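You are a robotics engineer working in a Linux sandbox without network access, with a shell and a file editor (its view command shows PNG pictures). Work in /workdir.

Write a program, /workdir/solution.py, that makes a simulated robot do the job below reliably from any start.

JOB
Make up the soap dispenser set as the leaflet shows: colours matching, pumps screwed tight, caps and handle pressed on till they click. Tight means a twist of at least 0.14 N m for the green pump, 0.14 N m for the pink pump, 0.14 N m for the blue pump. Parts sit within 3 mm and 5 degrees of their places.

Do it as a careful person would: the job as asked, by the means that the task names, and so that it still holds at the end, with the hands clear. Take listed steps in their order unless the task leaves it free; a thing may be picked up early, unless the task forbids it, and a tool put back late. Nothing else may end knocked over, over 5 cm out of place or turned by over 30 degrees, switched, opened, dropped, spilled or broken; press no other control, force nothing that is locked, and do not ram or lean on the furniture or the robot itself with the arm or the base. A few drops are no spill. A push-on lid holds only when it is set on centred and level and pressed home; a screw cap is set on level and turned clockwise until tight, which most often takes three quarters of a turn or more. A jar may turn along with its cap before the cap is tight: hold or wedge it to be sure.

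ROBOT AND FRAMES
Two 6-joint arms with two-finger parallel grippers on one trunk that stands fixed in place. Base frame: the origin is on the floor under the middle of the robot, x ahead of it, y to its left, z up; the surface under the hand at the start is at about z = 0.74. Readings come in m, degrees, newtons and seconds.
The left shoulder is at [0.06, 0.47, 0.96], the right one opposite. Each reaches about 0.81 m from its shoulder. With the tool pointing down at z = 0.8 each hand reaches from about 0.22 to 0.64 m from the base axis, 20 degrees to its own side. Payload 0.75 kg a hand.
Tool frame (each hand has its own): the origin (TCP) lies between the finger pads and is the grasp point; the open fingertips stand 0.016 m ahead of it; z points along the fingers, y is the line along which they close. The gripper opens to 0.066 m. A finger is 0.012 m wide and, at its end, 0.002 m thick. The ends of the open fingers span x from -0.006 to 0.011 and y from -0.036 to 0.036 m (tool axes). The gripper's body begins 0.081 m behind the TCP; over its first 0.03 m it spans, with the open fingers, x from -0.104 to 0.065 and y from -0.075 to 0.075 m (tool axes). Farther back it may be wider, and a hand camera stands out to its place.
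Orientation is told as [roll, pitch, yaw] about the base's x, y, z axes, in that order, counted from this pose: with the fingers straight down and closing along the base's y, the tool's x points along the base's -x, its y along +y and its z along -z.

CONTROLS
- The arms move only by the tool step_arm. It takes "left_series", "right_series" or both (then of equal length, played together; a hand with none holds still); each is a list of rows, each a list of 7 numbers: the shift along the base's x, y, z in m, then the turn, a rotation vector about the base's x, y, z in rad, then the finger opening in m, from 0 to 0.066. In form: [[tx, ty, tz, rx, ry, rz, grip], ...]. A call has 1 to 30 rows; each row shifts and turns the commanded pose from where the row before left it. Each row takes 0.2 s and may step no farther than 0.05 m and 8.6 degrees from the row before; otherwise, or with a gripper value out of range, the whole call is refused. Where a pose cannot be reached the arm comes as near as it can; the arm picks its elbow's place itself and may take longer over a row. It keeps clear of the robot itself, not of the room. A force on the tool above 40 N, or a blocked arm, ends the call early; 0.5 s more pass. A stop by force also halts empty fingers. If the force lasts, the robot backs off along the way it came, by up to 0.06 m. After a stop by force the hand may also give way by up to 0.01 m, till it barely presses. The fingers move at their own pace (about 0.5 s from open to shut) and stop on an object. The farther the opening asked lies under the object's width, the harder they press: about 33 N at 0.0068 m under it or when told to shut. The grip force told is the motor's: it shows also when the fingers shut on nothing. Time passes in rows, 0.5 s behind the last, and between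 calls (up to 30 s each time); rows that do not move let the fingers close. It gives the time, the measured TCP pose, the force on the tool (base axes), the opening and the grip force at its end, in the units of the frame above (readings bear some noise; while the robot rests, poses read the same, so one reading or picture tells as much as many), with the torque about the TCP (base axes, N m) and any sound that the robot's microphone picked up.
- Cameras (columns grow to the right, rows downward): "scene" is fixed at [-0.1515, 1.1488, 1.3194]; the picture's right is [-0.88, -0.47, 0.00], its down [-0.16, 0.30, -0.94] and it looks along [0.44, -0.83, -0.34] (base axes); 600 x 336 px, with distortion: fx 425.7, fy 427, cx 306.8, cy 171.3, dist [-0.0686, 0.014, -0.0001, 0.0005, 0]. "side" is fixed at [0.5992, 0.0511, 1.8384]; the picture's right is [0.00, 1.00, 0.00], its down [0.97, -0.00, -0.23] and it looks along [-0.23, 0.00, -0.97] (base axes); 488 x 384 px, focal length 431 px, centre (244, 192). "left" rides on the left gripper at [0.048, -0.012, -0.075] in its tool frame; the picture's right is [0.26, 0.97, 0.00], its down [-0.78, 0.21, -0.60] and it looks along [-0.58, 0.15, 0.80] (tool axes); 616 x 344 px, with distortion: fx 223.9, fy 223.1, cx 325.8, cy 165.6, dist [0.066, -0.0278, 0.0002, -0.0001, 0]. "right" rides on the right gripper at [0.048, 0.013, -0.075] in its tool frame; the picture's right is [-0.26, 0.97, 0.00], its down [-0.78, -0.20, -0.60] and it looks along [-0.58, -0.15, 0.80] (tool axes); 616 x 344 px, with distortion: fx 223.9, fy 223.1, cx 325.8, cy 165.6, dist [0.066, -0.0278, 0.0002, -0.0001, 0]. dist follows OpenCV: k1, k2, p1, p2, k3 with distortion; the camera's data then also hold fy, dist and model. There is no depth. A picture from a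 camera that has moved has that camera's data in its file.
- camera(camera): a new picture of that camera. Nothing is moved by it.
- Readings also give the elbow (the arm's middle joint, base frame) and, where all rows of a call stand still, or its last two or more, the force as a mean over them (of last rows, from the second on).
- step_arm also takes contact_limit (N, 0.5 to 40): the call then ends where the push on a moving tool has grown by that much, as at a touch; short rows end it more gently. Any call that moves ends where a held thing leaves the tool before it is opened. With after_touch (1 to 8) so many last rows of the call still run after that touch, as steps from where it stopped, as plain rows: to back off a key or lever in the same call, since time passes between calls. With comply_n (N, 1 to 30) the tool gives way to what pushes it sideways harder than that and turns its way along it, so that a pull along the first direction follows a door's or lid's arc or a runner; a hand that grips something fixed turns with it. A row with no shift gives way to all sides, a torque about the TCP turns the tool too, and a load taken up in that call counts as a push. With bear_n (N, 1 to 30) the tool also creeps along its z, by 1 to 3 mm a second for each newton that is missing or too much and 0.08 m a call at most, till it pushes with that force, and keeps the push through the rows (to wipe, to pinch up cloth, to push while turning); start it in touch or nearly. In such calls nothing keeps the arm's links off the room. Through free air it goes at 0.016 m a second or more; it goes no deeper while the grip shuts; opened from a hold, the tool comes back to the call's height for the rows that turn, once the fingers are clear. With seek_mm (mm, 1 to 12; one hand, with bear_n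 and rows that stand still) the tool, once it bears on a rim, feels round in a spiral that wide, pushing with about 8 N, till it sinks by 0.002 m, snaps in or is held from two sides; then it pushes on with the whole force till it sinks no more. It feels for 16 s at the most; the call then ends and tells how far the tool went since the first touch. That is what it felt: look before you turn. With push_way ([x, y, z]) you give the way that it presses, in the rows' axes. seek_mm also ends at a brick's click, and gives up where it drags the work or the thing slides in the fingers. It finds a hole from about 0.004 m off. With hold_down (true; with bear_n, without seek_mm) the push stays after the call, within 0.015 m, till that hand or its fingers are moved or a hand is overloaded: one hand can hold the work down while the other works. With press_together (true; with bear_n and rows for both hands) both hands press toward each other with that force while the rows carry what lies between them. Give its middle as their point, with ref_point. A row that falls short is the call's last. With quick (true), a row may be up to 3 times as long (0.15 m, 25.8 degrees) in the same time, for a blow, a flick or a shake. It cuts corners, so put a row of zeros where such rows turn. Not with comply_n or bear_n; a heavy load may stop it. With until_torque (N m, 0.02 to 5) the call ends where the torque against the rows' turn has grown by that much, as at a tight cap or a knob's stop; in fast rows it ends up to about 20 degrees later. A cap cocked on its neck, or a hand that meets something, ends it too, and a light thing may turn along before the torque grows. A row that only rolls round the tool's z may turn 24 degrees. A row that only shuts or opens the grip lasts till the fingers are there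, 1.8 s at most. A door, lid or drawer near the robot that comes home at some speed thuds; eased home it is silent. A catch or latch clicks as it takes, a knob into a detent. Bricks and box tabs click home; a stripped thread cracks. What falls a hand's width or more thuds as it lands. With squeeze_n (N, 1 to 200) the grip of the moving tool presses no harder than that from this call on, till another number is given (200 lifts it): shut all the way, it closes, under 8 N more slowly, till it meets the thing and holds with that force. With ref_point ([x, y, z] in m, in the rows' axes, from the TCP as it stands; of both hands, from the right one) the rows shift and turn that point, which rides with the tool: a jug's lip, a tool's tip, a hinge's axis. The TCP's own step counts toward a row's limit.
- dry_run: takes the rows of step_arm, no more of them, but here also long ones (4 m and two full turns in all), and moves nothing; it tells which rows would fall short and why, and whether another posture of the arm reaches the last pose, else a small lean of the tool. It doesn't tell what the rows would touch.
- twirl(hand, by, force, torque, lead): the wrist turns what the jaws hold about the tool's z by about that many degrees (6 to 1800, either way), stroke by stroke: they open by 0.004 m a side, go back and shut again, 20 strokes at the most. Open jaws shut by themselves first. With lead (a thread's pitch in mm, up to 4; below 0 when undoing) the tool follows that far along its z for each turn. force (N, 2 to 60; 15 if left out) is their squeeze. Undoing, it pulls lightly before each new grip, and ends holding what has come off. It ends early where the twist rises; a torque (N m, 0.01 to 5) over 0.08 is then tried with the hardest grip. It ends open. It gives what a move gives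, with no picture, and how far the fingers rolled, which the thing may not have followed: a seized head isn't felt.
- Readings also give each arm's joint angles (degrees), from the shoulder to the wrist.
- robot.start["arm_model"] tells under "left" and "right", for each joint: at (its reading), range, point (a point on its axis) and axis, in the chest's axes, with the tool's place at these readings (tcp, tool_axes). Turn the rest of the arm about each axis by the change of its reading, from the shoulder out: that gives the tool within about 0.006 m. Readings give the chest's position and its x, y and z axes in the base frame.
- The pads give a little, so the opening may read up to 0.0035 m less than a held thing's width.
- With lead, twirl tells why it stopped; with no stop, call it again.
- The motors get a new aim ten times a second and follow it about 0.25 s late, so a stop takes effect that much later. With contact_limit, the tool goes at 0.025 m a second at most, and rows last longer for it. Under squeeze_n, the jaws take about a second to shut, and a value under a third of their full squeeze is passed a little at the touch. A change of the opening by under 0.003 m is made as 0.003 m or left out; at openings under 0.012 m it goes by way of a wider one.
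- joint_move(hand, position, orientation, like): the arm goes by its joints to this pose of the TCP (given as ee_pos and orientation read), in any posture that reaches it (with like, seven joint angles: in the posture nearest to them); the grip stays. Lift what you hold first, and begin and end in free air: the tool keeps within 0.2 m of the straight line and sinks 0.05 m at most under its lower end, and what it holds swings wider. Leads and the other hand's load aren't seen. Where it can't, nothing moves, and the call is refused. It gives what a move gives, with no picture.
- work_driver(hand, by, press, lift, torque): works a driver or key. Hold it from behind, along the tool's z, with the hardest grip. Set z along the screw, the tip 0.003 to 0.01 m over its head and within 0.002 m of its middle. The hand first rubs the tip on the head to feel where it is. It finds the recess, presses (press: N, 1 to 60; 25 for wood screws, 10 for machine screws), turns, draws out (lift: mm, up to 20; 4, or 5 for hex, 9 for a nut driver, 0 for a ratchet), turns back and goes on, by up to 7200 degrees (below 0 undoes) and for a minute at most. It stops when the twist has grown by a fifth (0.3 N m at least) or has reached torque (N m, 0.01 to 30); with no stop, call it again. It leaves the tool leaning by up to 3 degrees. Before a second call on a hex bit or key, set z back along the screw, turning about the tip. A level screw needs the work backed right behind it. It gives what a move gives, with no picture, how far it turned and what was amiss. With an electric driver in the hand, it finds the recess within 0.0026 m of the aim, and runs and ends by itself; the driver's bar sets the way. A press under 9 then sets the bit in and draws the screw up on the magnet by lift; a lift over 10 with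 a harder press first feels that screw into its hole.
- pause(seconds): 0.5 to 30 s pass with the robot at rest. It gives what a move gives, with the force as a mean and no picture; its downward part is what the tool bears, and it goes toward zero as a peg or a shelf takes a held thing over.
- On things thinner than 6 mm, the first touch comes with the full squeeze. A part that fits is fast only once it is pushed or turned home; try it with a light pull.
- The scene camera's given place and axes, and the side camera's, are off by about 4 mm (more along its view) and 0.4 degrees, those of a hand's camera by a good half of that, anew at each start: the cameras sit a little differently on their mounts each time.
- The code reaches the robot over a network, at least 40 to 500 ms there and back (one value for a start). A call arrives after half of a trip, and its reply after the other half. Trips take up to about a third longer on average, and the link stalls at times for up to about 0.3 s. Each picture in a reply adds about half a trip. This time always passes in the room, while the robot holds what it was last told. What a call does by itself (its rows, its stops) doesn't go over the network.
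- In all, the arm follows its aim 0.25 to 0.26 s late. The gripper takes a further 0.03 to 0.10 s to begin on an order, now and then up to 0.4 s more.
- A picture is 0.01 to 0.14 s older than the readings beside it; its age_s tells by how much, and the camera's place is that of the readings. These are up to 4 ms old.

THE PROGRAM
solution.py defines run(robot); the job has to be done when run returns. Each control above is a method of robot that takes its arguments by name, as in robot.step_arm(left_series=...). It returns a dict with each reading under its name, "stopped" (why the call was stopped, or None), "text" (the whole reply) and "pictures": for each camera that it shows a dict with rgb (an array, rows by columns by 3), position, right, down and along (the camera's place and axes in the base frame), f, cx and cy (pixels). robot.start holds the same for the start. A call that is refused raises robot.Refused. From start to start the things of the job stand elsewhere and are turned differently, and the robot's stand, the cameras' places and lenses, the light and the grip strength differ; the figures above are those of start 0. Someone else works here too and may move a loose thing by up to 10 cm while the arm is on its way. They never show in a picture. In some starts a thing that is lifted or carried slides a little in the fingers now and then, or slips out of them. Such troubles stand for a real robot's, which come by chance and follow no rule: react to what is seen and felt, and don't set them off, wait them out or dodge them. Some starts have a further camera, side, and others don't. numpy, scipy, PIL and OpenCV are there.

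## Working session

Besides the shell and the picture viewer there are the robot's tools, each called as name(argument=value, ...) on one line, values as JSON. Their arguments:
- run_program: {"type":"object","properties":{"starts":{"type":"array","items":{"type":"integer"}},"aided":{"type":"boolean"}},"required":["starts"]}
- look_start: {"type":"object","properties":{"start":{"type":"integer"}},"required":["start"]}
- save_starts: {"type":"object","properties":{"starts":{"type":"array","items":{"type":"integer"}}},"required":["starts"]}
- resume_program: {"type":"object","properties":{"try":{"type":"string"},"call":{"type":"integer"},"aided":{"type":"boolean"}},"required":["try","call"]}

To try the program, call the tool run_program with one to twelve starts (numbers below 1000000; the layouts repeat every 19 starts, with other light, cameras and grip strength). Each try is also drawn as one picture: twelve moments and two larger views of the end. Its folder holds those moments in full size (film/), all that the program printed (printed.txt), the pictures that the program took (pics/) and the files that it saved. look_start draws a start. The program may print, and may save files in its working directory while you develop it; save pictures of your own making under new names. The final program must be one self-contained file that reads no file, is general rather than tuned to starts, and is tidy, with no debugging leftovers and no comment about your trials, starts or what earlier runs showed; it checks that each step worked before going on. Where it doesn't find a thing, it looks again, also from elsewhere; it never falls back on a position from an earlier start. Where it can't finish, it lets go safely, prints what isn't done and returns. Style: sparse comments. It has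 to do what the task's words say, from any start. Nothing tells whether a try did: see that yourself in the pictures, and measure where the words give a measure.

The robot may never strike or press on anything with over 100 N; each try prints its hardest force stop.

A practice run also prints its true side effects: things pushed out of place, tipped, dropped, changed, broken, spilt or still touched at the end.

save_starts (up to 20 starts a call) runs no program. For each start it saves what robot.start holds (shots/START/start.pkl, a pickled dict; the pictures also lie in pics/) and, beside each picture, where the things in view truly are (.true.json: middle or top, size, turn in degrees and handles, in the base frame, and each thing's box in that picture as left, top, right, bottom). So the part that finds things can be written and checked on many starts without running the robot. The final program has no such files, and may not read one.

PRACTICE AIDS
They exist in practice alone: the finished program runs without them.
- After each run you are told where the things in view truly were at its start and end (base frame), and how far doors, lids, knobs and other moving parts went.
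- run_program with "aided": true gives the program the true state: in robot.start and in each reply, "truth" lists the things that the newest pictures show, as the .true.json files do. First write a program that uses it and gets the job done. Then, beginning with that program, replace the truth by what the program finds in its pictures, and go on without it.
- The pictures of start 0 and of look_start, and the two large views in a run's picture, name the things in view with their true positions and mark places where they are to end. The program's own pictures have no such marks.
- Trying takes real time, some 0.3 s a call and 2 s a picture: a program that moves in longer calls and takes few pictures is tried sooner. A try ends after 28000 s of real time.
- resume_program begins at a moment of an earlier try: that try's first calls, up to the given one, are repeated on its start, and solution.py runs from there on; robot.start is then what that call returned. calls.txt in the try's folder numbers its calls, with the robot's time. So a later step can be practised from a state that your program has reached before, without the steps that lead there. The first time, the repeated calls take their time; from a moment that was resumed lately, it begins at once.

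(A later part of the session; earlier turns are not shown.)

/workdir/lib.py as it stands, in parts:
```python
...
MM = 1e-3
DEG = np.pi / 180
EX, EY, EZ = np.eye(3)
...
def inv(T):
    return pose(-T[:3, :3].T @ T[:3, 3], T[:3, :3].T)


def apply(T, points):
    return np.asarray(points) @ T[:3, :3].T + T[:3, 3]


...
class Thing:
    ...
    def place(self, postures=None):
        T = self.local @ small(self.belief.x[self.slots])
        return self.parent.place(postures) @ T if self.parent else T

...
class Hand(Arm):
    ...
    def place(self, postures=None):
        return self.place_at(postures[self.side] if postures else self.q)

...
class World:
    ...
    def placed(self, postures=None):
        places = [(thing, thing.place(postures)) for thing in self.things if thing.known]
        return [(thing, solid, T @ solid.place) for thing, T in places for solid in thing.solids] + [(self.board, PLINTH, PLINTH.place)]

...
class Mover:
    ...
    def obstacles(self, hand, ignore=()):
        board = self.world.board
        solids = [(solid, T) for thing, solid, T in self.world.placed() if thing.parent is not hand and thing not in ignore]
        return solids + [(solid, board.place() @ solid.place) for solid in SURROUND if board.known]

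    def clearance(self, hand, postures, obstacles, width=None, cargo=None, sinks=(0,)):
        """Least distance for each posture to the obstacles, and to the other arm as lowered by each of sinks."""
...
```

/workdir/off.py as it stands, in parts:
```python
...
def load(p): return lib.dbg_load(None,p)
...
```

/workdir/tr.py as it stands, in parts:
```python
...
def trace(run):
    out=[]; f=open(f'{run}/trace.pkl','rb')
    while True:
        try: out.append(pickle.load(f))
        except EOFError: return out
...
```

```bash
cd /workdir && cat tt.py; python3 tt.py 028_start55 195 262 "pink pump" "bottle carrier" | cut -c1-200 | awk 'NR%2==0' | head -40
```

```text
# tt.py run a b name... : truth per call
import pickle,sys,numpy as np
run,a,b,*names=sys.argv[1:]
f=open(f'runs/{run}/trace.pkl','rb')
while 1:
    try: n,name,args,rep=pickle.load(f)
    except EOFError: break
    if n>int(b): break
    if n>=int(a):
        tr={t['name']:t for t in rep.get('truth') or []}; s='left' if 'left_series' in args else 'right'
        print(n,s[0] if name=='step_arm' else name[:3],*( [rep[s+'_ee_pos'],rep[s+'_wrist_force'],rep[s+'_width']] if name=='step_arm' else []),*[(np.round(np.array(t['centre'])*1000).astype(int).tolist(),t['tilt'],round(t['yaw'])) for k in names for nm,t in tr.items() if k in nm],rep.get('heard') or '')
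196 r [0.5221, -0.2054, 0.8625] [-3.6, -0.8, 17.6] 0.0633 ([520, -195, 823], 0, -90) ([403, 82, 766], 0, -90) 
198 r [0.5223, -0.2054, 0.8624] [-3.6, -2.7, 22.2] 0.0633 ([520, -195, 823], 0, -90) ([403, 82, 766], 0, -90) 
200 r [0.5075, -0.2125, 0.9166] [-0.4, -0.9, -2.9] 0.0398 ([514, -198, 878], 21, -88) ([403, 82, 766], 0, -90) 
202 r [0.4117, 0.0679, 0.9704] [-4.1, -7.7, -0.9] 0.0181 ([391, 79, 916], 13, -53) ([403, 82, 766], 0, -90) 
204 cam ([391, 80, 917], 13, -52) ([403, 82, 766], 0, -90) 
206 r [0.4041, 0.057, 0.9658] [3.7, 6.4, -0.5] 0.0181 ([396, 75, 913], 12, -46) ([404, 82, 766], 1, -90) 
208 r [0.4056, 0.0569, 0.9665] [1.8, 6.9, 0.8] 0.0181 ([398, 76, 914], 12, -46) ([404, 82, 768], 2, -90) 
210 r [0.4173, 0.0614, 0.9601] [-3.1, -1.7, 19.8] 0.0183 ([398, 83, 909], 15, -45) ([404, 82, 766], 0, -90) 
212 r [0.4167, 0.0618, 0.9568] [-8.0, -10.6, 36.6] 0.0189 ([395, 86, 907], 18, -41) ([404, 82, 766], 0, -90) 
214 r [0.4012, 0.0547, 0.8883] [-2.9, 4.2, 12.3] 0.0178 ([383, 76, 836], 15, -36) ([412, 80, 766], 0, -91) 
216 r [0.4232, 0.0403, 0.8886] [1.0, 2.7, 0.4] 0.0178 ([406, 62, 837], 16, -39) ([434, 75, 766], 0, -88) 
218 cam ([401, 65, 836], 15, -38) ([434, 75, 766], 0, -88) 
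220 r [0.3939, 0.0497, 0.9634] [0.2, 0.6, 0.9] 0.0178 ([399, 70, 911], 25, -80) ([434, 75, 766], 0, -88) 
222 cam ([399, 70, 910], 25, -80) ([434, 75, 766], 0, -88) 
224 r [0.4031, 0.0667, 0.9754] [-2.6, -9.7, 0.3] 0.0178 ([420, 82, 928], 37, -78) ([434, 75, 766], 0, -88) 
226 r [0.404, 0.0687, 0.9817] [-2.6, -10.4, -0.5] 0.0178 ([422, 84, 934], 38, -78) ([434, 75, 766], 0, -88) 
228 r [0.4049, 0.0691, 0.9307] [0.1, -1.2, 2.9] 0.0178 ([423, 86, 883], 39, -77) ([434, 75, 766], 0, -88) 
230 r [0.4052, 0.0691, 0.9241] [-1.4, -5.4, 5.8] 0.0178 ([425, 86, 878], 42, -76) ([434, 75, 766], 0, -88) 
232 cam ([425, 86, 878], 42, -76) ([434, 75, 766], 0, -88) 
234 r [0.4021, 0.0735, 0.9058] [-0.3, 0.2, 3.8] 0.0178 ([423, 91, 860], 43, -77) ([434, 71, 766], 0, -88) 
236 r [0.4017, 0.073, 0.9048] [-1.5, 0.0, 5.6] 0.0178 ([423, 89, 859], 43, -77) ([434, 70, 766], 0, -88) 
238 r [0.4017, 0.0728, 0.9033] [-1.2, 7.2, 6.0] 0.0178 ([423, 90, 858], 44, -77) ([434, 70, 766], 0, -88) 
240 r [0.406, 0.0654, 0.8945] [-2.9, -4.8, 1.4] 0.0178 ([427, 80, 849], 43, -78) ([439, 58, 766], 0, -87) 
242 r [0.4075, 0.067, 0.8831] [-1.3, -0.8, 1.5] 0.0178 ([429, 83, 837], 43, -78) ([440, 58, 766], 0, -87) 
244 r [0.4117, 0.0632, 0.8813] [-3.7, -7.5, 2.7] 0.0419 ([432, 86, 829], 45, -75) ([440, 58, 766], 0, -87) 
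246 r [0.3553, -0.4928, 1.0864] [4.5, 0.9, 2.1] 0.0419 ([404, 84, 791], 117, -92) ([440, 58, 766], 0, -87) 
248 l [0.4388, 0.1246, 0.989] [-8.3, 6.0, -2.5] 0.0659 ([404, 84, 791], 117, -92) ([440, 58, 766], 0, -87) 
250 l [0.4121, 0.0871, 0.9301] [5.8, -5.9, -0.2] 0.05 ([404, 84, 791], 117, -92) ([440, 58, 766], 0, -87) 
252 l [0.406, 0.0836, 0.8978] [1.1, -0.3, 1.9] 0.0461 ([404, 84, 791], 117, -92) ([440, 58, 766], 0, -87) 
254 l [0.4053, 0.0831, 0.8904] [1.5, -0.4, 2.0] 0.0 ([404, 84, 791], 117, -92) ([440, 58, 766], 0, -87) 
256 l [0.4046, 0.0833, 0.8875] [-1.9, 1.3, 1.3] 0.0456 ([404, 84, 791], 117, -92) ([440, 58, 766], 0, -87) 
258 l [0.4052, 0.0829, 0.8944] [5.4, -7.2, -0.7] 0.0456 ([404, 84, 791], 117, -92) ([440, 58, 766], 0, -87) 
260 l [0.4051, 0.084, 0.8918] [4.9, -4.5, -0.8] 0.0 ([404, 84, 791], 117, -92) ([440, 58, 766], 0, -87) 
262 l [0.4049, 0.0841, 0.8928] [4.5, -4.6, -2.1] 0.0458 ([404, 84, 791], 117, -92) ([440, 58, 766], 0, -87) 
```

```bash
cd /workdir && cat off.py; cat dev/p4_parts.py; ls runs/028_start55/ov | sed -n 20,45p | tr '\n' ' '
```

```text
import os; os.environ['DBGLOG']='/tmp/dbg.txt'
from lib import *
import lib
def load(p): return lib.dbg_load(None,p)
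def shots(m,run):
    w=m.world; f=open(f'runs/{run}/trace.pkl','rb')
    while 1:
        try: n,name,args,rep=pickle.load(f)
        except EOFError: return
        w.link.read.update(rep); w.link.calls=n
        if name=='camera':
            h=w.hands[args['camera']=='right']; yield Shot(h,rep['pictures'][h.side],w.hands),{t['name']:t for t in rep.get('truth') or []}


# ---------------------------------------------------------------- the set
# The board's frame lies on its surface under the carrier's middle hole, x away from the pocket.

COLOURS = ("green", "pink", "blue")
ROUND = ("bottle", "pump", "cap")
HOLE_Y = {"green": 58.0, "pink": 0.0, "blue": -58.0}
LEG_Y, ROD = 98.0, 6.0
RACK_X, RACK_Y, RACK_TOP = 110.0, (-200.0, -275.0, -350.0), 88.0
TICKET_STAND, HANDLE_STAND = (150.0, 20.0), (145.0, 270.0)
FLOOR, PUMP_SEAT, COLLAR, THREAD = 6 * MM, 92.7 * MM, 16.8 * MM, 5.5 * MM
SLOT_X, SLOT_DEPTH, HOLE_DEPTH = -37.8 * MM, 14 * MM, 28 * MM


def board_solids():
    solids = [Box("board", (-105, 255), (-450, 450), (-9, 0)),
              Box("wood", (80, 140), (-390, -160), (80, RACK_TOP)),
              Box("wood", (80, 140), (-390, -380), (0, 80)),
              Box("wood", (80, 140), (-170, -160), (0, 80))]
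    (tx, ty), (hx, hy) = TICKET_STAND, HANDLE_STAND
    for s in (1, -1):
        solids += [Box("wood", (tx + s * 2, tx + s * 9.5), (ty - 25, ty + 25), (0, 8)),
                   Box("wood", (hx - 13.3, hx + 13.3), (hy + s * (LEG_Y - 13.3), hy + s * (LEG_Y + 13.3)), (0, 30))]
    return solids


def surround_solids():
    """The table, and the room behind the board that the leaflet takes."""
    return [Box("none", (-300, 700), (-900, 900), (-60, -9))] + [
        Box("none", (x, 600), (-380, 380), (0, z)) for x, z in ((280, 50), (315, 110), (355, 180), (400, 280))]


def carrier_solids():
    solids = [Box("wood", (-44.8, 32.8), (-107.7, 107.7), (0.5, 6)),
              Box("wood", (-32.8, 32.8), (-90.8, 90.8), (6, 34)),
              Box("wood", (-42.5, -32), (-38, 38), (6, 20))]
    solids += [Cone("hole", (0, y, 33.9), (0, y, 34.05), 25.4) for y in HOLE_Y.values()]
    return solids + [Box("wood", (-7.1, 7.1), (s * 90, s * 105), (6, 34)) for s in (1, -1)]


def bottle_solids(colour):
    return [Cone(colour, 0.5, 3, 23, 24.7), Cone(colour, 3, 85, 24.7), Cone(colour, 85, 90, 24.7, 22.7),
            Cone(colour, 90, 93, 22.7, 17), Cone(colour, 93, 106, 16.8), Cone("hole", 105.9, 106.05, 14)]


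def pump_solids(colour):
    """The origin is in the middle of the collar's lower rim; the nozzle points along -x."""
    return [Cone(colour, 0, 16.8, 20.3), Cone(colour, 16.8, 24, 16, 15.4), Cone("white", 24, 40, 6),
            Cone("white", 40, 49.5, 10.5), Box("white", (-14.5, -8), (-4.5, 4.5), (42, 48.5), traced=False),
            Cone("grey", -16, 0, 11, traced=False), Cone("grey", -30, -16, 3, 11, traced=False),
            Cone("grey", -77, -30, 2.5, traced=False)]


def cap_solids(colour):
    return [Cone(colour, 0.3, 34.2, 17.8), Cone(colour, 34.2, 37, 17.8, 15), Cone("hole", 0.25, 0.4, 16.2)]


def ticket_solids():
    return [Box("ticket", (-1.5, 1.5), (-34.8, 34.8), (0.3, 42))]


def handle_solids():
    solids = [Cone("wood", (0, -44, 180.5), (0, 44, 180.5), 8.8)]
    for s in (1, -1):
        solids += [Cone("steel", (0, s * 44, 180.5), (0, s * 86, 180.5), 3),
                   Cone("steel", (0, s * 86, 180.5), (0, s * LEG_Y, 167), 4, traced=False),
                   Cone("steel", (0, s * LEG_Y, 0), (0, s * LEG_Y, 167), 3)]
    return solids


def resting(height, tilt, headings):
    return pose(EZ * height * MM, about_y(tilt * DEG)), np.array(headings) * DEG


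# The ways in which a part can rest on a flat surface, with the headings at which each is looked for.
RESTS = {"bottle": [resting(25, 90, range(0, 360, 15)), resting(0, 0, [0])],
         "cap": [resting(18, 90, range(0, 360, 30)), resting(0, 0, [0]), resting(37, 180, [0])],
         "pump": [resting(20.3, 90, range(0, 360, 15)), resting(19.8, 77, range(0, 360, 15))],
         "handle": [resting(3, 88.2, range(0, 360, 6))],
         "carrier": [resting(0, 0, range(-42, 43, 6))],
         "ticket": []}

# One finger in tool axes, y counted from the pad: three convex pieces, and three straight edges.
FINGER = [np.array(piece) * MM for piece in (
    [(8, -0.3, 15), (-0.6, -0.3, 15), (8.3, 1.7, 17.3), (-0.6, 1.7, 17), (-24.3, 6.1, -51), (-26, 7, -62),
     (-26, 27, -62), (18.4, 21.4, -31), (18.4, 4, -31), (15, 27, -62)],
    [(15 + 11.5 * np.cos(a), y, -50 + 12 * np.sin(a)) for a in np.linspace(-1.5, 1.5, 7) for y in (6, 27)],
    [(x, y, z) for x in (-24, 18.5) for y in (7, 27) for z in (-57, -76)])]
FINGER_EDGES = [((8.02, -0.26, 14.87), (-0.57, -0.34, 14.81), np.linspace(0.25, 0.75, 4)),
                ((-0.57, -0.34, 14.81), (-24.22, 6.09, -51.29), np.linspace(0.05, 0.85, 24)),
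                ((8.32, 1.61, 17.31), (18.42, 21.39, -31.38), np.linspace(0.05, 0.7, 16))]
# The gripper's body, its cameras and the wrist as balls: x, y, z, radius.
PALM = np.array([(x, y, -76, 4) for x in (-18, 18) for y in range(-72, 73, 12)] + [(0, y, -96, 23) for y in range(-54, 55, 18)]
                + [(46, y, -92, 22) for y in (-16, 16)] + [(x, y, -116, 24) for x in (-84, -52) for y in (-10, 10)]
                + [(0, 0, z, 46) for z in (-135, -170, -205)]) * MM
PLINTH = Box("none", (-500, 150), (-700, 700), (0, 860), traced=False)


def finger_pieces(width):
    return [(piece + EY * width / 2) * (1, side, 1) for piece in FINGER for side in (1, -1)]


def finger_points(width):
    """Points along the fingers' long edges and their backs."""
    edges = [np.linspace(FINGER[0][i], FINGER[0][j], 7) for i, j in ((0, 8), (1, 4), (2, 7), (3, 6))]
    points = np.vstack(edges + [(edges[2] + edges[3]) / 2, FINGER[1][::3]])
    return np.vstack([(points + EY * width / 2) * (1, side, 1) for side in (1, -1)])
0112l.jpg 0113r.jpg 0121l.jpg 0122r.jpg 0138l.jpg 0174l.jpg 0176l.jpg 0188l.jpg 0190r.jpg 0204l.jpg 0205r.jpg 0218l.jpg 0219r.jpg 0222l.jpg 0223r.jpg 0231l.jpg 0232r.jpg 0251l.jpg 0279l.jpg 0304l.jpg 0332l.jpg 0358l.jpg 0388l.jpg 0416l.jpg 0445l.jpg 
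```

```bash
cd /workdir && cat dev/p6_world.py
```

```text
# ---------------------------------------------------------------- what is where

class Belief:
    """One Gaussian over the arms' errors and the poses of all things."""

    def __init__(self):
        self.x, self.P = np.zeros(0), np.zeros((0, 0))

    def reserve(self, deviations):
        slots = slice(len(self.x), len(self.x) + 6)
        self.x, self.P = np.pad(self.x, (0, 6)), np.pad(self.P, (0, 6))
        self.P[slots, slots] = np.diag(np.square(deviations))
        return slots


class Thing:
    """A rigid body that rides on a parent: the board, another part or a hand."""

    def __init__(self, belief, kind, solids, colour=None):
        self.belief, self.kind, self.solids, self.colour = belief, kind, solids, colour
        self.name = f"{colour} {kind}" if colour in COLOURS else kind
        self.slots = belief.reserve(np.zeros(6))
        self.parent = self.local = None
        self.typical = {"ticket": 0.6, "handle": 0.8}.get(kind, 0.9)  # the share of its outline that a picture bears out
        self.skin = np.vstack([apply(solid.place, solid.skin()) for solid in solids])

    @property
    def known(self):
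        return self.local is not None and (not isinstance(self.parent, Thing) or self.parent.known)

    def place(self, postures=None):
        T = self.local @ small(self.belief.x[self.slots])
        return self.parent.place(postures) @ T if self.parent else T

    def motion(self, postures=None):
        """How the body moves, as a twist in the base frame, with each number of the belief."""
        S = self.parent.motion(postures) if self.parent else np.zeros((6, len(self.belief.x)))
        S[:, self.slots] = adjoint(self.place(postures))
        return S

    def put(self, parent, local, deviations):
        self.parent, self.local = parent, local
        self.belief.x[self.slots] = self.belief.P[self.slots] = self.belief.P[:, self.slots] = 0
        self.loosen(deviations)

    def forget(self):
        self.put(None, None, np.zeros(6))

    def loosen(self, deviations, about=None):
        A = np.eye(6) if about is None else adjoint(inv(self.place()) @ about)
        self.belief.P[self.slots, self.slots] += A * np.square(deviations) @ A.T

    def attach(self, parent):
        """Ride on another parent from now on, without moving."""
        T, F = self.place(), np.eye(len(self.belief.x))
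        F[self.slots] = adjoint(inv(T)) @ (self.motion() - parent.motion())
        self.belief.P = F @ self.belief.P @ F.T
        self.belief.x[self.slots] = 0
        self.parent, self.local = parent, inv(parent.place()) @ T


class Hand(Arm):
    """An arm whose true pose differs from its readings by joint, base and tool errors."""

    def __init__(self, link, side, belief):
        super().__init__(link, side)
        self.belief, self.sign = belief, 1 if side == "left" else -1
        self.joint_slots = belief.reserve(np.array([0.8, 0.6, 0.6, 2.0, 2.0, 2.2]) * DEG)
        self.base_slots = belief.reserve(spread((3, 3, 1.5), (0.3, 0.4, 0)))
        self.tool_slots = belief.reserve(spread((0.5, 0.5, 0.7), (0.12, 0.12, 0)))
        view = View(link.read["pictures"][side])
        self.nominal = inv(self.chain.forward(self.q)) @ view.told
        fits = [fit_mount(view, self.nominal, self.width, 4 * MM * way) for way in np.r_[[0 * EX], np.eye(3), -np.eye(3)]]
        self.mount = max(fits, key=lambda fit: fit[1])[0]
        for piece in finger_pieces(self.width):
            view.blank(view.clear, self.mount, piece)
        self.open_view, self.tint = view, BOARD_TINT

    def base(self):
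        return pose(self.chain.shoulder) @ small(self.belief.x[self.base_slots]) @ pose(-self.chain.shoulder)

    def place_at(self, q):
        x = self.belief.x
        return self.base() @ self.chain.forward(q + x[self.joint_slots]) @ small(x[self.tool_slots])

    def place(self, postures=None):
        return self.place_at(postures[self.side] if postures else self.q)

    def motion(self, postures=None):
        q = postures[self.side] if postures else self.q
        T, S = self.place_at(q), np.zeros((6, len(self.belief.x)))
        S[:, self.joint_slots] = adjoint(pose(T[:3, 3])) @ self.chain.jacobian(q + self.belief.x[self.joint_slots])
        S[:, self.base_slots] = adjoint(pose(self.chain.shoulder))
        S[:, self.tool_slots] = adjoint(T)
        return S

    def solve(self, T, spare=0.0):
        """The joint readings at which the tool truly is at T, with spare room to the limits; or None."""
        x = self.belief.x
        q = self.chain.inverse(inv(self.base()) @ T @ inv(small(x[self.tool_slots])), -5 * DEG)
        if q is None:
            return None
        q = q - x[self.joint_slots]
        room = min((q - self.chain.low).min(), (self.chain.high - q).min(), q[4] - 8 * DEG, q[2] - self.chain.crook - 6 * DEG)
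        return q if room > spare + 0.5 * DEG else None

    def balls(self, q, points=np.zeros((0, 3))):
        """Palm, forearm and further points in tool axes as x, y, z, radius."""
        _, elbow, wrist, _ = self.chain.frames(q)
        return np.vstack([np.c_[apply(self.place_at(q), np.r_[PALM[:, :3], points]), np.pad(PALM[:, 3], (0, len(points)))],
                          np.c_[np.linspace(wrist, elbow, 7), np.full(7, 0.045)]])


class Shot:
    """A picture from a hand's camera and both arms' postures at that time."""

    def __init__(self, hand, picture, hands):
        self.hand, self.view = hand, View(picture, hand.tint)
        self.postures = {other.side: other.q for other in hands}
        self.number = hand.link.calls  # DBG
        q = hand.q
        J = hand.chain.jacobian(q) * spread(1, 0.2)[:, None] ** -1
        miss = between(hand.chain.forward(q), self.view.told @ inv(hand.nominal)) / spread(1, 0.2)
        self.postures[hand.side] = q + np.linalg.solve(J.T @ J + np.eye(6) / DEG ** 2, J.T @ miss)
        camera, other = self.camera, hands[hands[0] is hand]
        own, bodies = ([apply(arm.place(self.postures), piece) for piece in finger_pieces(arm.width)] for arm in (hand, other))
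        bodies += [centre + 1.2 * radius * np.r_[np.eye(3), -np.eye(3)] for *centre, radius in other.balls(other.q)]
        self.view.hide(camera, own + [points for points in bodies if apply(inv(camera), points)[:, 2].min() > 0.01])

    @property
    def camera(self):
        return self.hand.place(self.postures) @ self.hand.mount


class World:
    """Keeps the belief in step with the pictures by fitting the things' outlines."""

    def __init__(self, link):
        self.link, self.belief = link, Belief()
        self.hands = [Hand(link, side, self.belief) for side in ("left", "right")]
        self.board = Thing(self.belief, "board", board_solids())
        self.carrier = Thing(self.belief, "carrier", carrier_solids(), "wood")
        self.ticket = Thing(self.belief, "ticket", ticket_solids(), "ticket")
        self.handle = Thing(self.belief, "handle", handle_solids(), "wood")
        self.bottles, self.pumps, self.caps = (
            {colour: Thing(self.belief, kind, solids(colour), colour) for colour in COLOURS}
            for kind, solids in (("bottle", bottle_solids), ("pump", pump_solids), ("cap", cap_solids)))
        self.things = [self.board, self.carrier, self.ticket, self.handle,
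                       *self.bottles.values(), *self.pumps.values(), *self.caps.values()]

    def placed(self, postures=None):
        places = [(thing, thing.place(postures)) for thing in self.things if thing.known]
        return [(thing, solid, T @ solid.place) for thing, T in places for solid in thing.solids] + [(self.board, PLINTH, PLINTH.place)]

    def seat(self, thing):
        """What a part sits on in the finished set, and where."""
        if thing.kind == "pump":
            return self.bottles[thing.colour], pose(EZ * PUMP_SEAT)
        if thing.kind == "cap":
            return self.pumps[thing.colour], pose(EZ * COLLAR)
        return self.carrier, pose((SLOT_X * (thing is self.ticket), HOLE_Y.get(thing.colour, 0) * MM, FLOOR))

    def shoot(self, hand):
        return Shot(hand, self.link.call("camera", camera=hand.side)["pictures"][hand.side], self.hands)

    def match(self, shot, trust):
        """Outline misses in pixels, their slopes over the belief, search spans, weights and owners."""
        camera, placed = shot.camera, self.placed(shot.postures)
        edges = Edges(shot.view, camera, placed)
        owners = np.array([self.things.index(thing) for thing, _, _ in placed])[edges.solid]
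        pull = np.c_[edges.normal, np.cross(edges.point, edges.normal)] / norm(edges.point - camera[:3, 3])[:, None]
        eye_motion = shot.hand.motion(shot.postures)
        J = -pull @ eye_motion
        for index in np.unique(owners):
            J[owners == index] += pull[owners == index] @ self.things[index].motion(shot.postures)
        doubt = np.sqrt(np.abs((J @ self.belief.P * J).sum(1))) * shot.view.focal[0]
        span = 2.5 + trust * np.minimum(3 * doubt + 1, 26)
        edges.measure(shot.view, camera, span)
        jitter = -pull @ np.c_[eye_motion[:, shot.hand.joint_slots] * 0.05 * DEG, np.eye(6, 3) * 0.2 * MM]
        weight = edges.found / (1 + np.bincount(edges.solid, minlength=1)[edges.solid] / 15)
        scale = 1 / edges.per_pixel
        return edges.shift * scale, np.c_[J, jitter] * scale[:, None], span, weight, owners

    def fit(self, shots, trusts=(1, 0.6, 0.3, 0.1, 0)):
        """Update the belief. Returns for each thing how many outline points were due and how many were met."""
        belief, prior = self.belief, self.belief.x
        n = len(prior)
        for trust in trusts:
            matches = [self.match(shot, trust) for shot in shots]
            left = [miss for miss, *_ in matches]
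            for tight in (0.8, 0.5, 0.3, 0.3):
                H, b, jitters = np.zeros((n, n)), np.zeros(n), []
                for (miss, J, span, weight, _), rest in zip(matches, left):
                    weighted = J.T * (weight / (0.2 * span) ** 2 / (1 + (rest / (tight * span)) ** 2) ** 2)
                    A, g = weighted @ J, weighted @ miss
                    jitter = np.linalg.solve(A[n:, n:] + np.eye(9), np.c_[A[n:, :n], g[n:]])
                    H += A[:n, :n] - A[:n, n:] @ jitter[:, :n]
                    b += g[:n] - A[:n, n:] @ jitter[:, n]
                    jitters.append(jitter)
                P = np.linalg.solve(np.eye(n) + belief.P @ H, belief.P)
                step = prior + P @ (b + H @ (belief.x - prior)) - belief.x
                left = [miss - J @ np.r_[step, jitter[:, n] - jitter[:, :n] @ step]
                        for (miss, J, *_), jitter in zip(matches, jitters)]
            belief.x = belief.x + step
        belief.P = (P + P.T) / 2
        owners = np.hstack([match[4] for match in matches])
        met = np.hstack([(match[3] > 0) & (np.abs(rest) < 1.2) for match, rest in zip(matches, left)])
        seen = {thing: (np.sum(owners == index), np.sum(met[owners == index])) for index, thing in enumerate(self.things)}
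        dbg_fit(self, shots, seen)  # DBG
        return seen

    def find_board(self, shots):
        """Slide a plan of the grey board with its wooden fittings over a plan made from the pictures."""
        cell = 0.006
        grid = np.mgrid[0:1:cell, -0.95:0.95:cell, 0.76:0.77:1][..., 0].transpose(1, 2, 0)
        plan = np.zeros(grid.shape[:2], np.float32)
        for shot in shots:
            view = shot.view
            grey = (view.saturation < 0.2) & (view.light > 0.45 * np.median(view.light[view.clear > 0]))
            plan += sample((view.masks["wood"] - grey) * view.clear, view.project(shot.camera, grid))
        plan = np.clip(plan, -2, 2)
        patch = np.mgrid[-0.18:0.33:cell, -0.53:0.53:cell, 0:1][..., 0].transpose(1, 2, 0)
        board, *fittings = [solid for solid in self.board.solids + self.carrier.solids if solid.stuff != "hole"]
        best = (-np.inf, None)
        for yaw in np.arange(-30, 31, 1.5) * DEG:
            local = (patch @ about_z(yaw))[..., :2]
            outside = [(np.abs(local - solid.place[:2, 3]) - solid.half[:2]).max(-1) for solid in [board] + fittings]
            nearest = np.min(outside[1:], 0)
            wood = np.minimum(-outside[0], nearest)
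            template = np.where(wood < 0, outside[0] < 0.04, np.where(wood < 0.04, -1, -0.2))
            score = cv2.matchTemplate(plan, np.float32(template), cv2.TM_CCORR)
            i, j = np.unravel_index(score.argmax(), score.shape)
            if score[i, j] > best[0]:
                best = score[i, j], pose([*(grid[i, j] - patch[0, 0])[:2], 0.749], about_z(yaw))
        return best[1]

    def search(self, thing, shots):
        """Resting poses on the board or the table, best first, that put the thing on its colour in the pictures."""
        board, maps = self.board.place(), []
        for shot in shots:
            view, camera = shot.view, shot.camera
            bare = np.median(view.light[(view.saturation < 0.2) & (view.clear > 0)])
            label = (view.saturation < 0.3) & (view.light > 1.2 * bare)
            any_part = np.max([label] + [view.masks[colour] for colour in (thing.colour, *COLOURS)], 0)
            evidence = (view.masks[thing.colour] + any_part - 1) * view.clear
            for _, solid, T in self.placed(shot.postures):
                beside = np.ones_like(evidence)
                view.blank(beside, camera, apply(T, solid.skin()), 6)
                if solid.stuff == thing.colour:
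                    evidence *= beside
                elif solid.stuff == "wood":
                    evidence = np.maximum(evidence, evidence * beside)
                elif solid.stuff == "board" and thing.colour == "wood":
                    evidence *= 1 - beside
            maps.append((evidence, view, camera))

        def votes(points):
            return np.array([sample(evidence, view.project(camera, apply(board, points))) for evidence, view, camera in maps])

        inner = np.vstack([apply(solid.place, solid.skin() * 0.85) for solid in thing.solids if solid.stuff == thing.colour])
        inner = inner[::len(inner) // 40 * 2 + 1]
        spots = np.mgrid[-0.16:0.34:0.005, -0.66:0.66:0.005, 0:1].reshape(3, -1).T
        spots[:, 2] = -9 * MM * (self.board.solids[0].distance(spots - self.board.solids[0].place[:3, 3]) > MM)
        results = []
        for rest, headings in RESTS[thing.kind]:
            middle, found = apply(rest, inner).mean(0), []
            centred = votes(spots + EZ * middle[2])
            near = spots[(centred.max(0) > 0.5) & (centred.sum(0) > -0.5)]
            for yaw in headings if len(near) else []:
                T = turn(EZ, yaw) @ pose(-middle * (1, 1, 0)) @ rest
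                cast_votes = votes(near[:, None] + apply(T, inner))
                score = cast_votes.mean(2).sum(0) / (np.abs(cast_votes).mean(2).sum(0) + 0.4)
                score *= np.sqrt(np.maximum(cast_votes.max(0), 0).mean(1))
                found.append((score.max(), pose(near[score.argmax()]) @ T))
            results += sorted(found, key=lambda entry: -entry[0])[:4]
        dbg('search', thing.name, [(round(float(s), 2), *(T[:3, 3] / MM).round().tolist(), round(lean(T) / DEG)) for s, T in results[:3]])  # DBG
        return [T for score, T in results if score > max(0.25, 0.75 * max(score for score, _ in results))]

    def locate(self, thing, shots, guesses=()):
        """Find a loose part anew in these pictures, at rest or at a guessed pose; tells whether that worked."""
        belief, best = self.belief, (0, None)
        thing.forget()
        kept = belief.P
        for T in self.search(thing, shots) + [inv(self.board.place()) @ T for T in guesses]:
            belief.P = np.zeros_like(kept)
            self.lay(thing, T, 6)
            due, met = self.fit(shots)[thing]
            merit = met / (due + 10) + 0.04 * (lean(T) < 20 * DEG)
            if merit > max(0.6 * thing.typical, best[0]):
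                best = merit, inv(self.board.place()) @ thing.place()
        belief.P = kept
        thing.forget()
        if best[0]:
            self.lay(thing, best[1], 3)
        return thing.known

    def lay(self, thing, T, doubt):
        """Take a part to lie loose at T, give or take some millimetres."""
        thing.put(self.board, T, spread(0.1, 0.1))
        turned = thing.kind not in ROUND or abs(T[2, 2]) < 0.9
        propped = apply(T, thing.skin)[:, 2].min() > 3 * MM or thing.kind == "pump"
        deviations = doubt * spread((1, 1, 0.05 + 0.5 * propped), (0.5 * propped, 0.5 * propped, 1.5 * turned))
        thing.loosen(deviations, pose(apply(thing.place(), thing.skin.mean(0))))

    def take_stock(self, shots):
        """Find the board and what stands in its fittings; tells whether the pictures bear it out."""
        for hand in self.hands:
            views = [shot.view for shot in shots if shot.hand is hand]
            for _ in range(2):
                hand.tint = np.median([view.neutral_tint() for view in views], 0)
                for view in views:
                    view.balance(hand.tint)
        self.board.put(None, self.find_board(shots), spread((15, 15, 2), (0.05, 0.05, 2)))
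        self.carrier.put(self.board, pose(), spread((1, 1, 0), (0, 0, 0.5)))
        self.ticket.put(self.board, pose(np.r_[TICKET_STAND, 0] * MM), spread((0.5, 2, 0.1), (0.1, 1, 1)))
        self.handle.put(self.board, pose(np.r_[HANDLE_STAND, 0] * MM), spread((0.5, 0.5, 0.1), (0.1, 1, 0.2)))
        seen = self.fit(shots, (1, 1, 0.8, 0.6, 0.45, 0.3, 0.2, 0.1, 0))
        seats = [np.array([RACK_X, y, RACK_TOP]) * MM for y in RACK_Y]
        for colour, pump in self.pumps.items():
            collars = [apply(self.board.place(), seat + pump.skin[:16] * 0.8) for seat in seats]
            votes = sum(sample(shot.view.masks[colour], shot.view.project(shot.camera, collars)).mean(1) for shot in shots)
            pump.put(self.board, pose(seats[votes.argmax()]), spread((1.5, 1.5, 0.3), 0.3))
        return all(seen[thing][1] > max(0.5 * seen[thing][0], 60) for thing in (self.board, self.carrier))
```

View /workdir/runs/028_start55/ov/0190r.jpg

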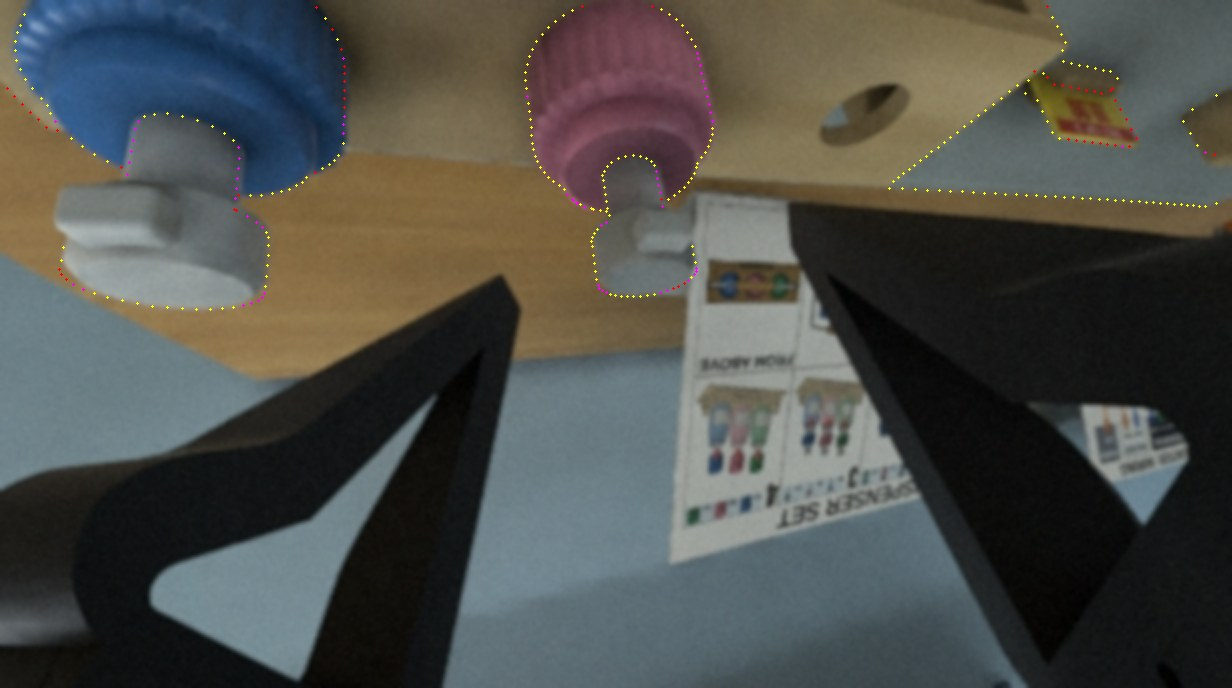

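```bash
cd /workdir && cat > t35.py <<'E'
from off import *
job=load('028_start55/ck_188.pkl'); w=job.world
f=open('runs/028_start55/trace.pkl','rb')
while 1:
    n,name,args,rep=pickle.load(f)
    w.link.read.update(rep)
    if n==196: break
h=w.hands[1]; T=inv(h.place())
p=w.pumps['blue']
print('head top centre', apply(T@p.place(), EZ*49.5*MM)/MM)
for a in range(0,360,45): print(apply(T@p.place(), np.array([10.5*np.cos(a*DEG),10.5*np.sin(a*DEG),49.5])*MM)/MM)
print('mount',h.mount[:3,3]/MM, 'up in tool',T[:3,2])
print('clear',job.clearance(h,[h.q],job.obstacles(h,[w.pumps['pink']]),sinks=())/MM)
for t,s,P in w.placed():
    c=job.clearance(h,[h.q],[(s,P)],sinks=())[0]
    if c<0.02: print(t.name,s.stuff,round(c/MM,1))
E
python3 t35.py; ls runs/028_start55/film | head -20
```

```text
head top centre [ 16.09 -64.88 -35.39]
[  9.08 -70.17 -29.63]
[  8.2  -62.21 -29.  ]
[ 11.93 -55.81 -32.11]
[ 18.1  -54.73 -37.15]
[ 23.09 -59.59 -41.16]
[ 23.97 -67.55 -41.79]
[ 20.24 -73.95 -38.68]
[ 14.07 -75.04 -33.64]
mount [ 48.49  13.65 -73.65] up in tool [-0.63 -0.01 -0.78]
clear [1.33]
board wood 12.9
pink pump pink 10.9
pink pump pink 15.3
blue pump blue 15.2
blue pump blue 12.6
blue pump white 7.4
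blue pump white 1.3
blue pump white 2.1
00_0s.png
01_29s.png
02_78s.png
03_110s.png
04_140s.png
05_201s.png
06_252s.png
07_360s.png
08_450s.png
09_562s.png
10_769s.png
11_829s.png
```

```bash
cd /workdir && sed -n 30,62p runs/028_start39/log.txt | cut -c1-170; python3 tt.py 028_start39 18 25 "green bottle"
```

```text
search blue cap [(0.55, 229.0, -209.0, 18.0, 90), (0.55, 223.0, -215.0, 18.0, 90), (0.54, 202.0, -180.0, 18.0, 90)]
fit 14 ['l', 'l', 'l', 'r', 'r', 'r'] boar:564/626 carr:431/442 tick:19/38 hand:258/379 grbo:144/158 pibo:161/178 blbo:134/142 grpu:83/88 pipu:89/96 blpu:80/96 grca:58/58
fit 14 ['l', 'l', 'l', 'r', 'r', 'r'] boar:564/626 carr:431/442 tick:19/38 hand:258/379 grbo:143/158 pibo:161/178 blbo:134/142 grpu:82/87 pipu:89/96 blpu:80/96 grca:58/58
CHECKPOINT green bottle 14 time 40.4 16:19:37
plan green bottle 30 left tilt 22 
travel left 3 28 [494.36  29.63 900.18] [ 0.26 -0.25  0.59 -0.02 -0.17  0.01]
fit 16 ['l'] boar:87/110 tick:27/30 hand:80/100 grbo:97/136 blca:5/5
  truth green bottle true [132. 101.  53.] tilt 0 yaw 68.0 est-true [0.  0.2 0.4] lean 0.0
   settle [ -0.6  -0.1 -20.2  -0.    0.2  -0. ]
   settle [ 0.2 -0.4 -3.9 -0.2 -0.1 -0.1]
   settle [ 0.7 -1.   1.2 -0.5 -0.4 -0.1]
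   settle [  0.7  -1.  -14.8  -0.5  -0.4  -0.1]
   settle [ 0.5  0.1 -1.6 -0.8 -0.7  0.1]
   settle [-0.1  1.6 -1.5 -0.5 -0.5  0.2]
   settle [-0.7  0.7 -0.8 -0.6 -0.3  0.1]
gripped green bottle 0.0321 33.2 [ 1.82 -1.23  0.71  0.39  0.04 -0.04]
   ! 23 ['stopped in row 6 (left hand): the held thing left the tool; the commanded pose is now the measured one']
TROUBLE 23 the green bottle slipped out of the hand
travel left 1 18 [ 159.33  -33.64 1046.14] [ 0.2   1.83 -0.58 -0.39  0.3   0.32]
fit 25 ['l'] boar:71/117 carr:137/139 tick:14/17 hand:41/63 pibo:52/56 blbo:11/12 blpu:9/9 grca:29/30 pica:17/19
search green bottle [(0.71, 113.0, 87.0, 25.0, 90), (0.71, 197.0, 113.0, 25.0, 90), (0.63, 220.0, 100.0, 25.0, 90)]
fit 25 ['l'] boar:71/114 carr:137/139 tick:14/17 hand:41/63 grbo:35/51 pibo:52/56 blbo:12/12 blpu:9/9 grca:29/30 pica:17/19
fit 25 ['l'] boar:71/114 carr:137/139 tick:14/17 hand:41/63 grbo:28/50 pibo:52/56 blbo:12/12 blpu:9/9 grca:29/30 pica:17/19
fit 25 ['l'] boar:71/114 carr:137/139 tick:14/17 hand:41/63 grbo:21/50 pibo:52/56 blbo:12/12 blpu:9/9 grca:29/30 pica:17/19
fit 25 ['l'] boar:71/115 carr:137/139 tick:14/17 hand:41/63 grbo:33/49 pibo:52/56 blbo:12/12 blpu:9/9 grca:29/30 pica:17/19
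fit 25 ['l'] boar:71/114 carr:137/139 tick:14/17 hand:41/63 grbo:53/53 pibo:52/56 blbo:12/12 blpu:9/9 grca:29/30 pica:17/19
fit 25 ['l'] boar:71/114 carr:137/139 tick:14/17 hand:41/63 grbo:16/52 pibo:52/56 blbo:12/12 blpu:9/9 grca:29/30 pica:17/19
fit 25 ['l'] boar:71/114 carr:137/139 tick:14/17 hand:41/63 grbo:52/52 pibo:52/56 blbo:12/12 blpu:9/9 grca:29/30 pica:17/19
fit 25 ['l'] boar:71/117 carr:114/116 tick:14/17 hand:41/63 grbo:3/39 pibo:52/56 blbo:12/12 blpu:9/9 grca:29/30 pica:17/19
  truth green bottle true [124.  94.  53.] tilt 0 yaw 67.0 est-true [ 0.7 -0.1 -0.1] lean 0.0
plan green bottle 29 left tilt 22 
travel left 1 18 [486.83  22.77 899.23] [-1.22 -0.91 -6.16  0.25  0.22  0.15]
fit 27 ['l'] boar:90/115 tick:25/26 hand:79/95 grbo:111/152
18 l [0.4896, 0.0323, 0.8789] [-3.0, 2.0, 1.9] 0.055 ([492, 31, 802], 0, 68) 
19 l [0.4897, 0.0311, 0.8658] [-1.2, 1.7, 1.3] 0.055 ([492, 31, 802], 0, 68) 
20 l [0.4902, 0.0296, 0.8656] [0.4, -1.3, 1.8] 0.055 ([492, 31, 802], 0, 68) 
21 l [0.4908, 0.0304, 0.8649] [1.7, -1.2, 1.7] 0.055 ([492, 31, 802], 0, 68) 
22 l [0.4918, 0.0299, 0.8648] [-0.9, 0.4, 3.0] 0.0321 ([493, 31, 802], 1, 68) 
23 l [0.4901, 0.0313, 0.9082] [1.1, -0.5, 0.4] 0.0 ([484, 24, 802], 0, 67) 
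24 l [0.1618, -0.0274, 1.0528] [0.2, -4.0, -0.2] 0.066 ([484, 24, 802], 0, 67) 
25 cam ([484, 24, 802], 0, 67) 
```

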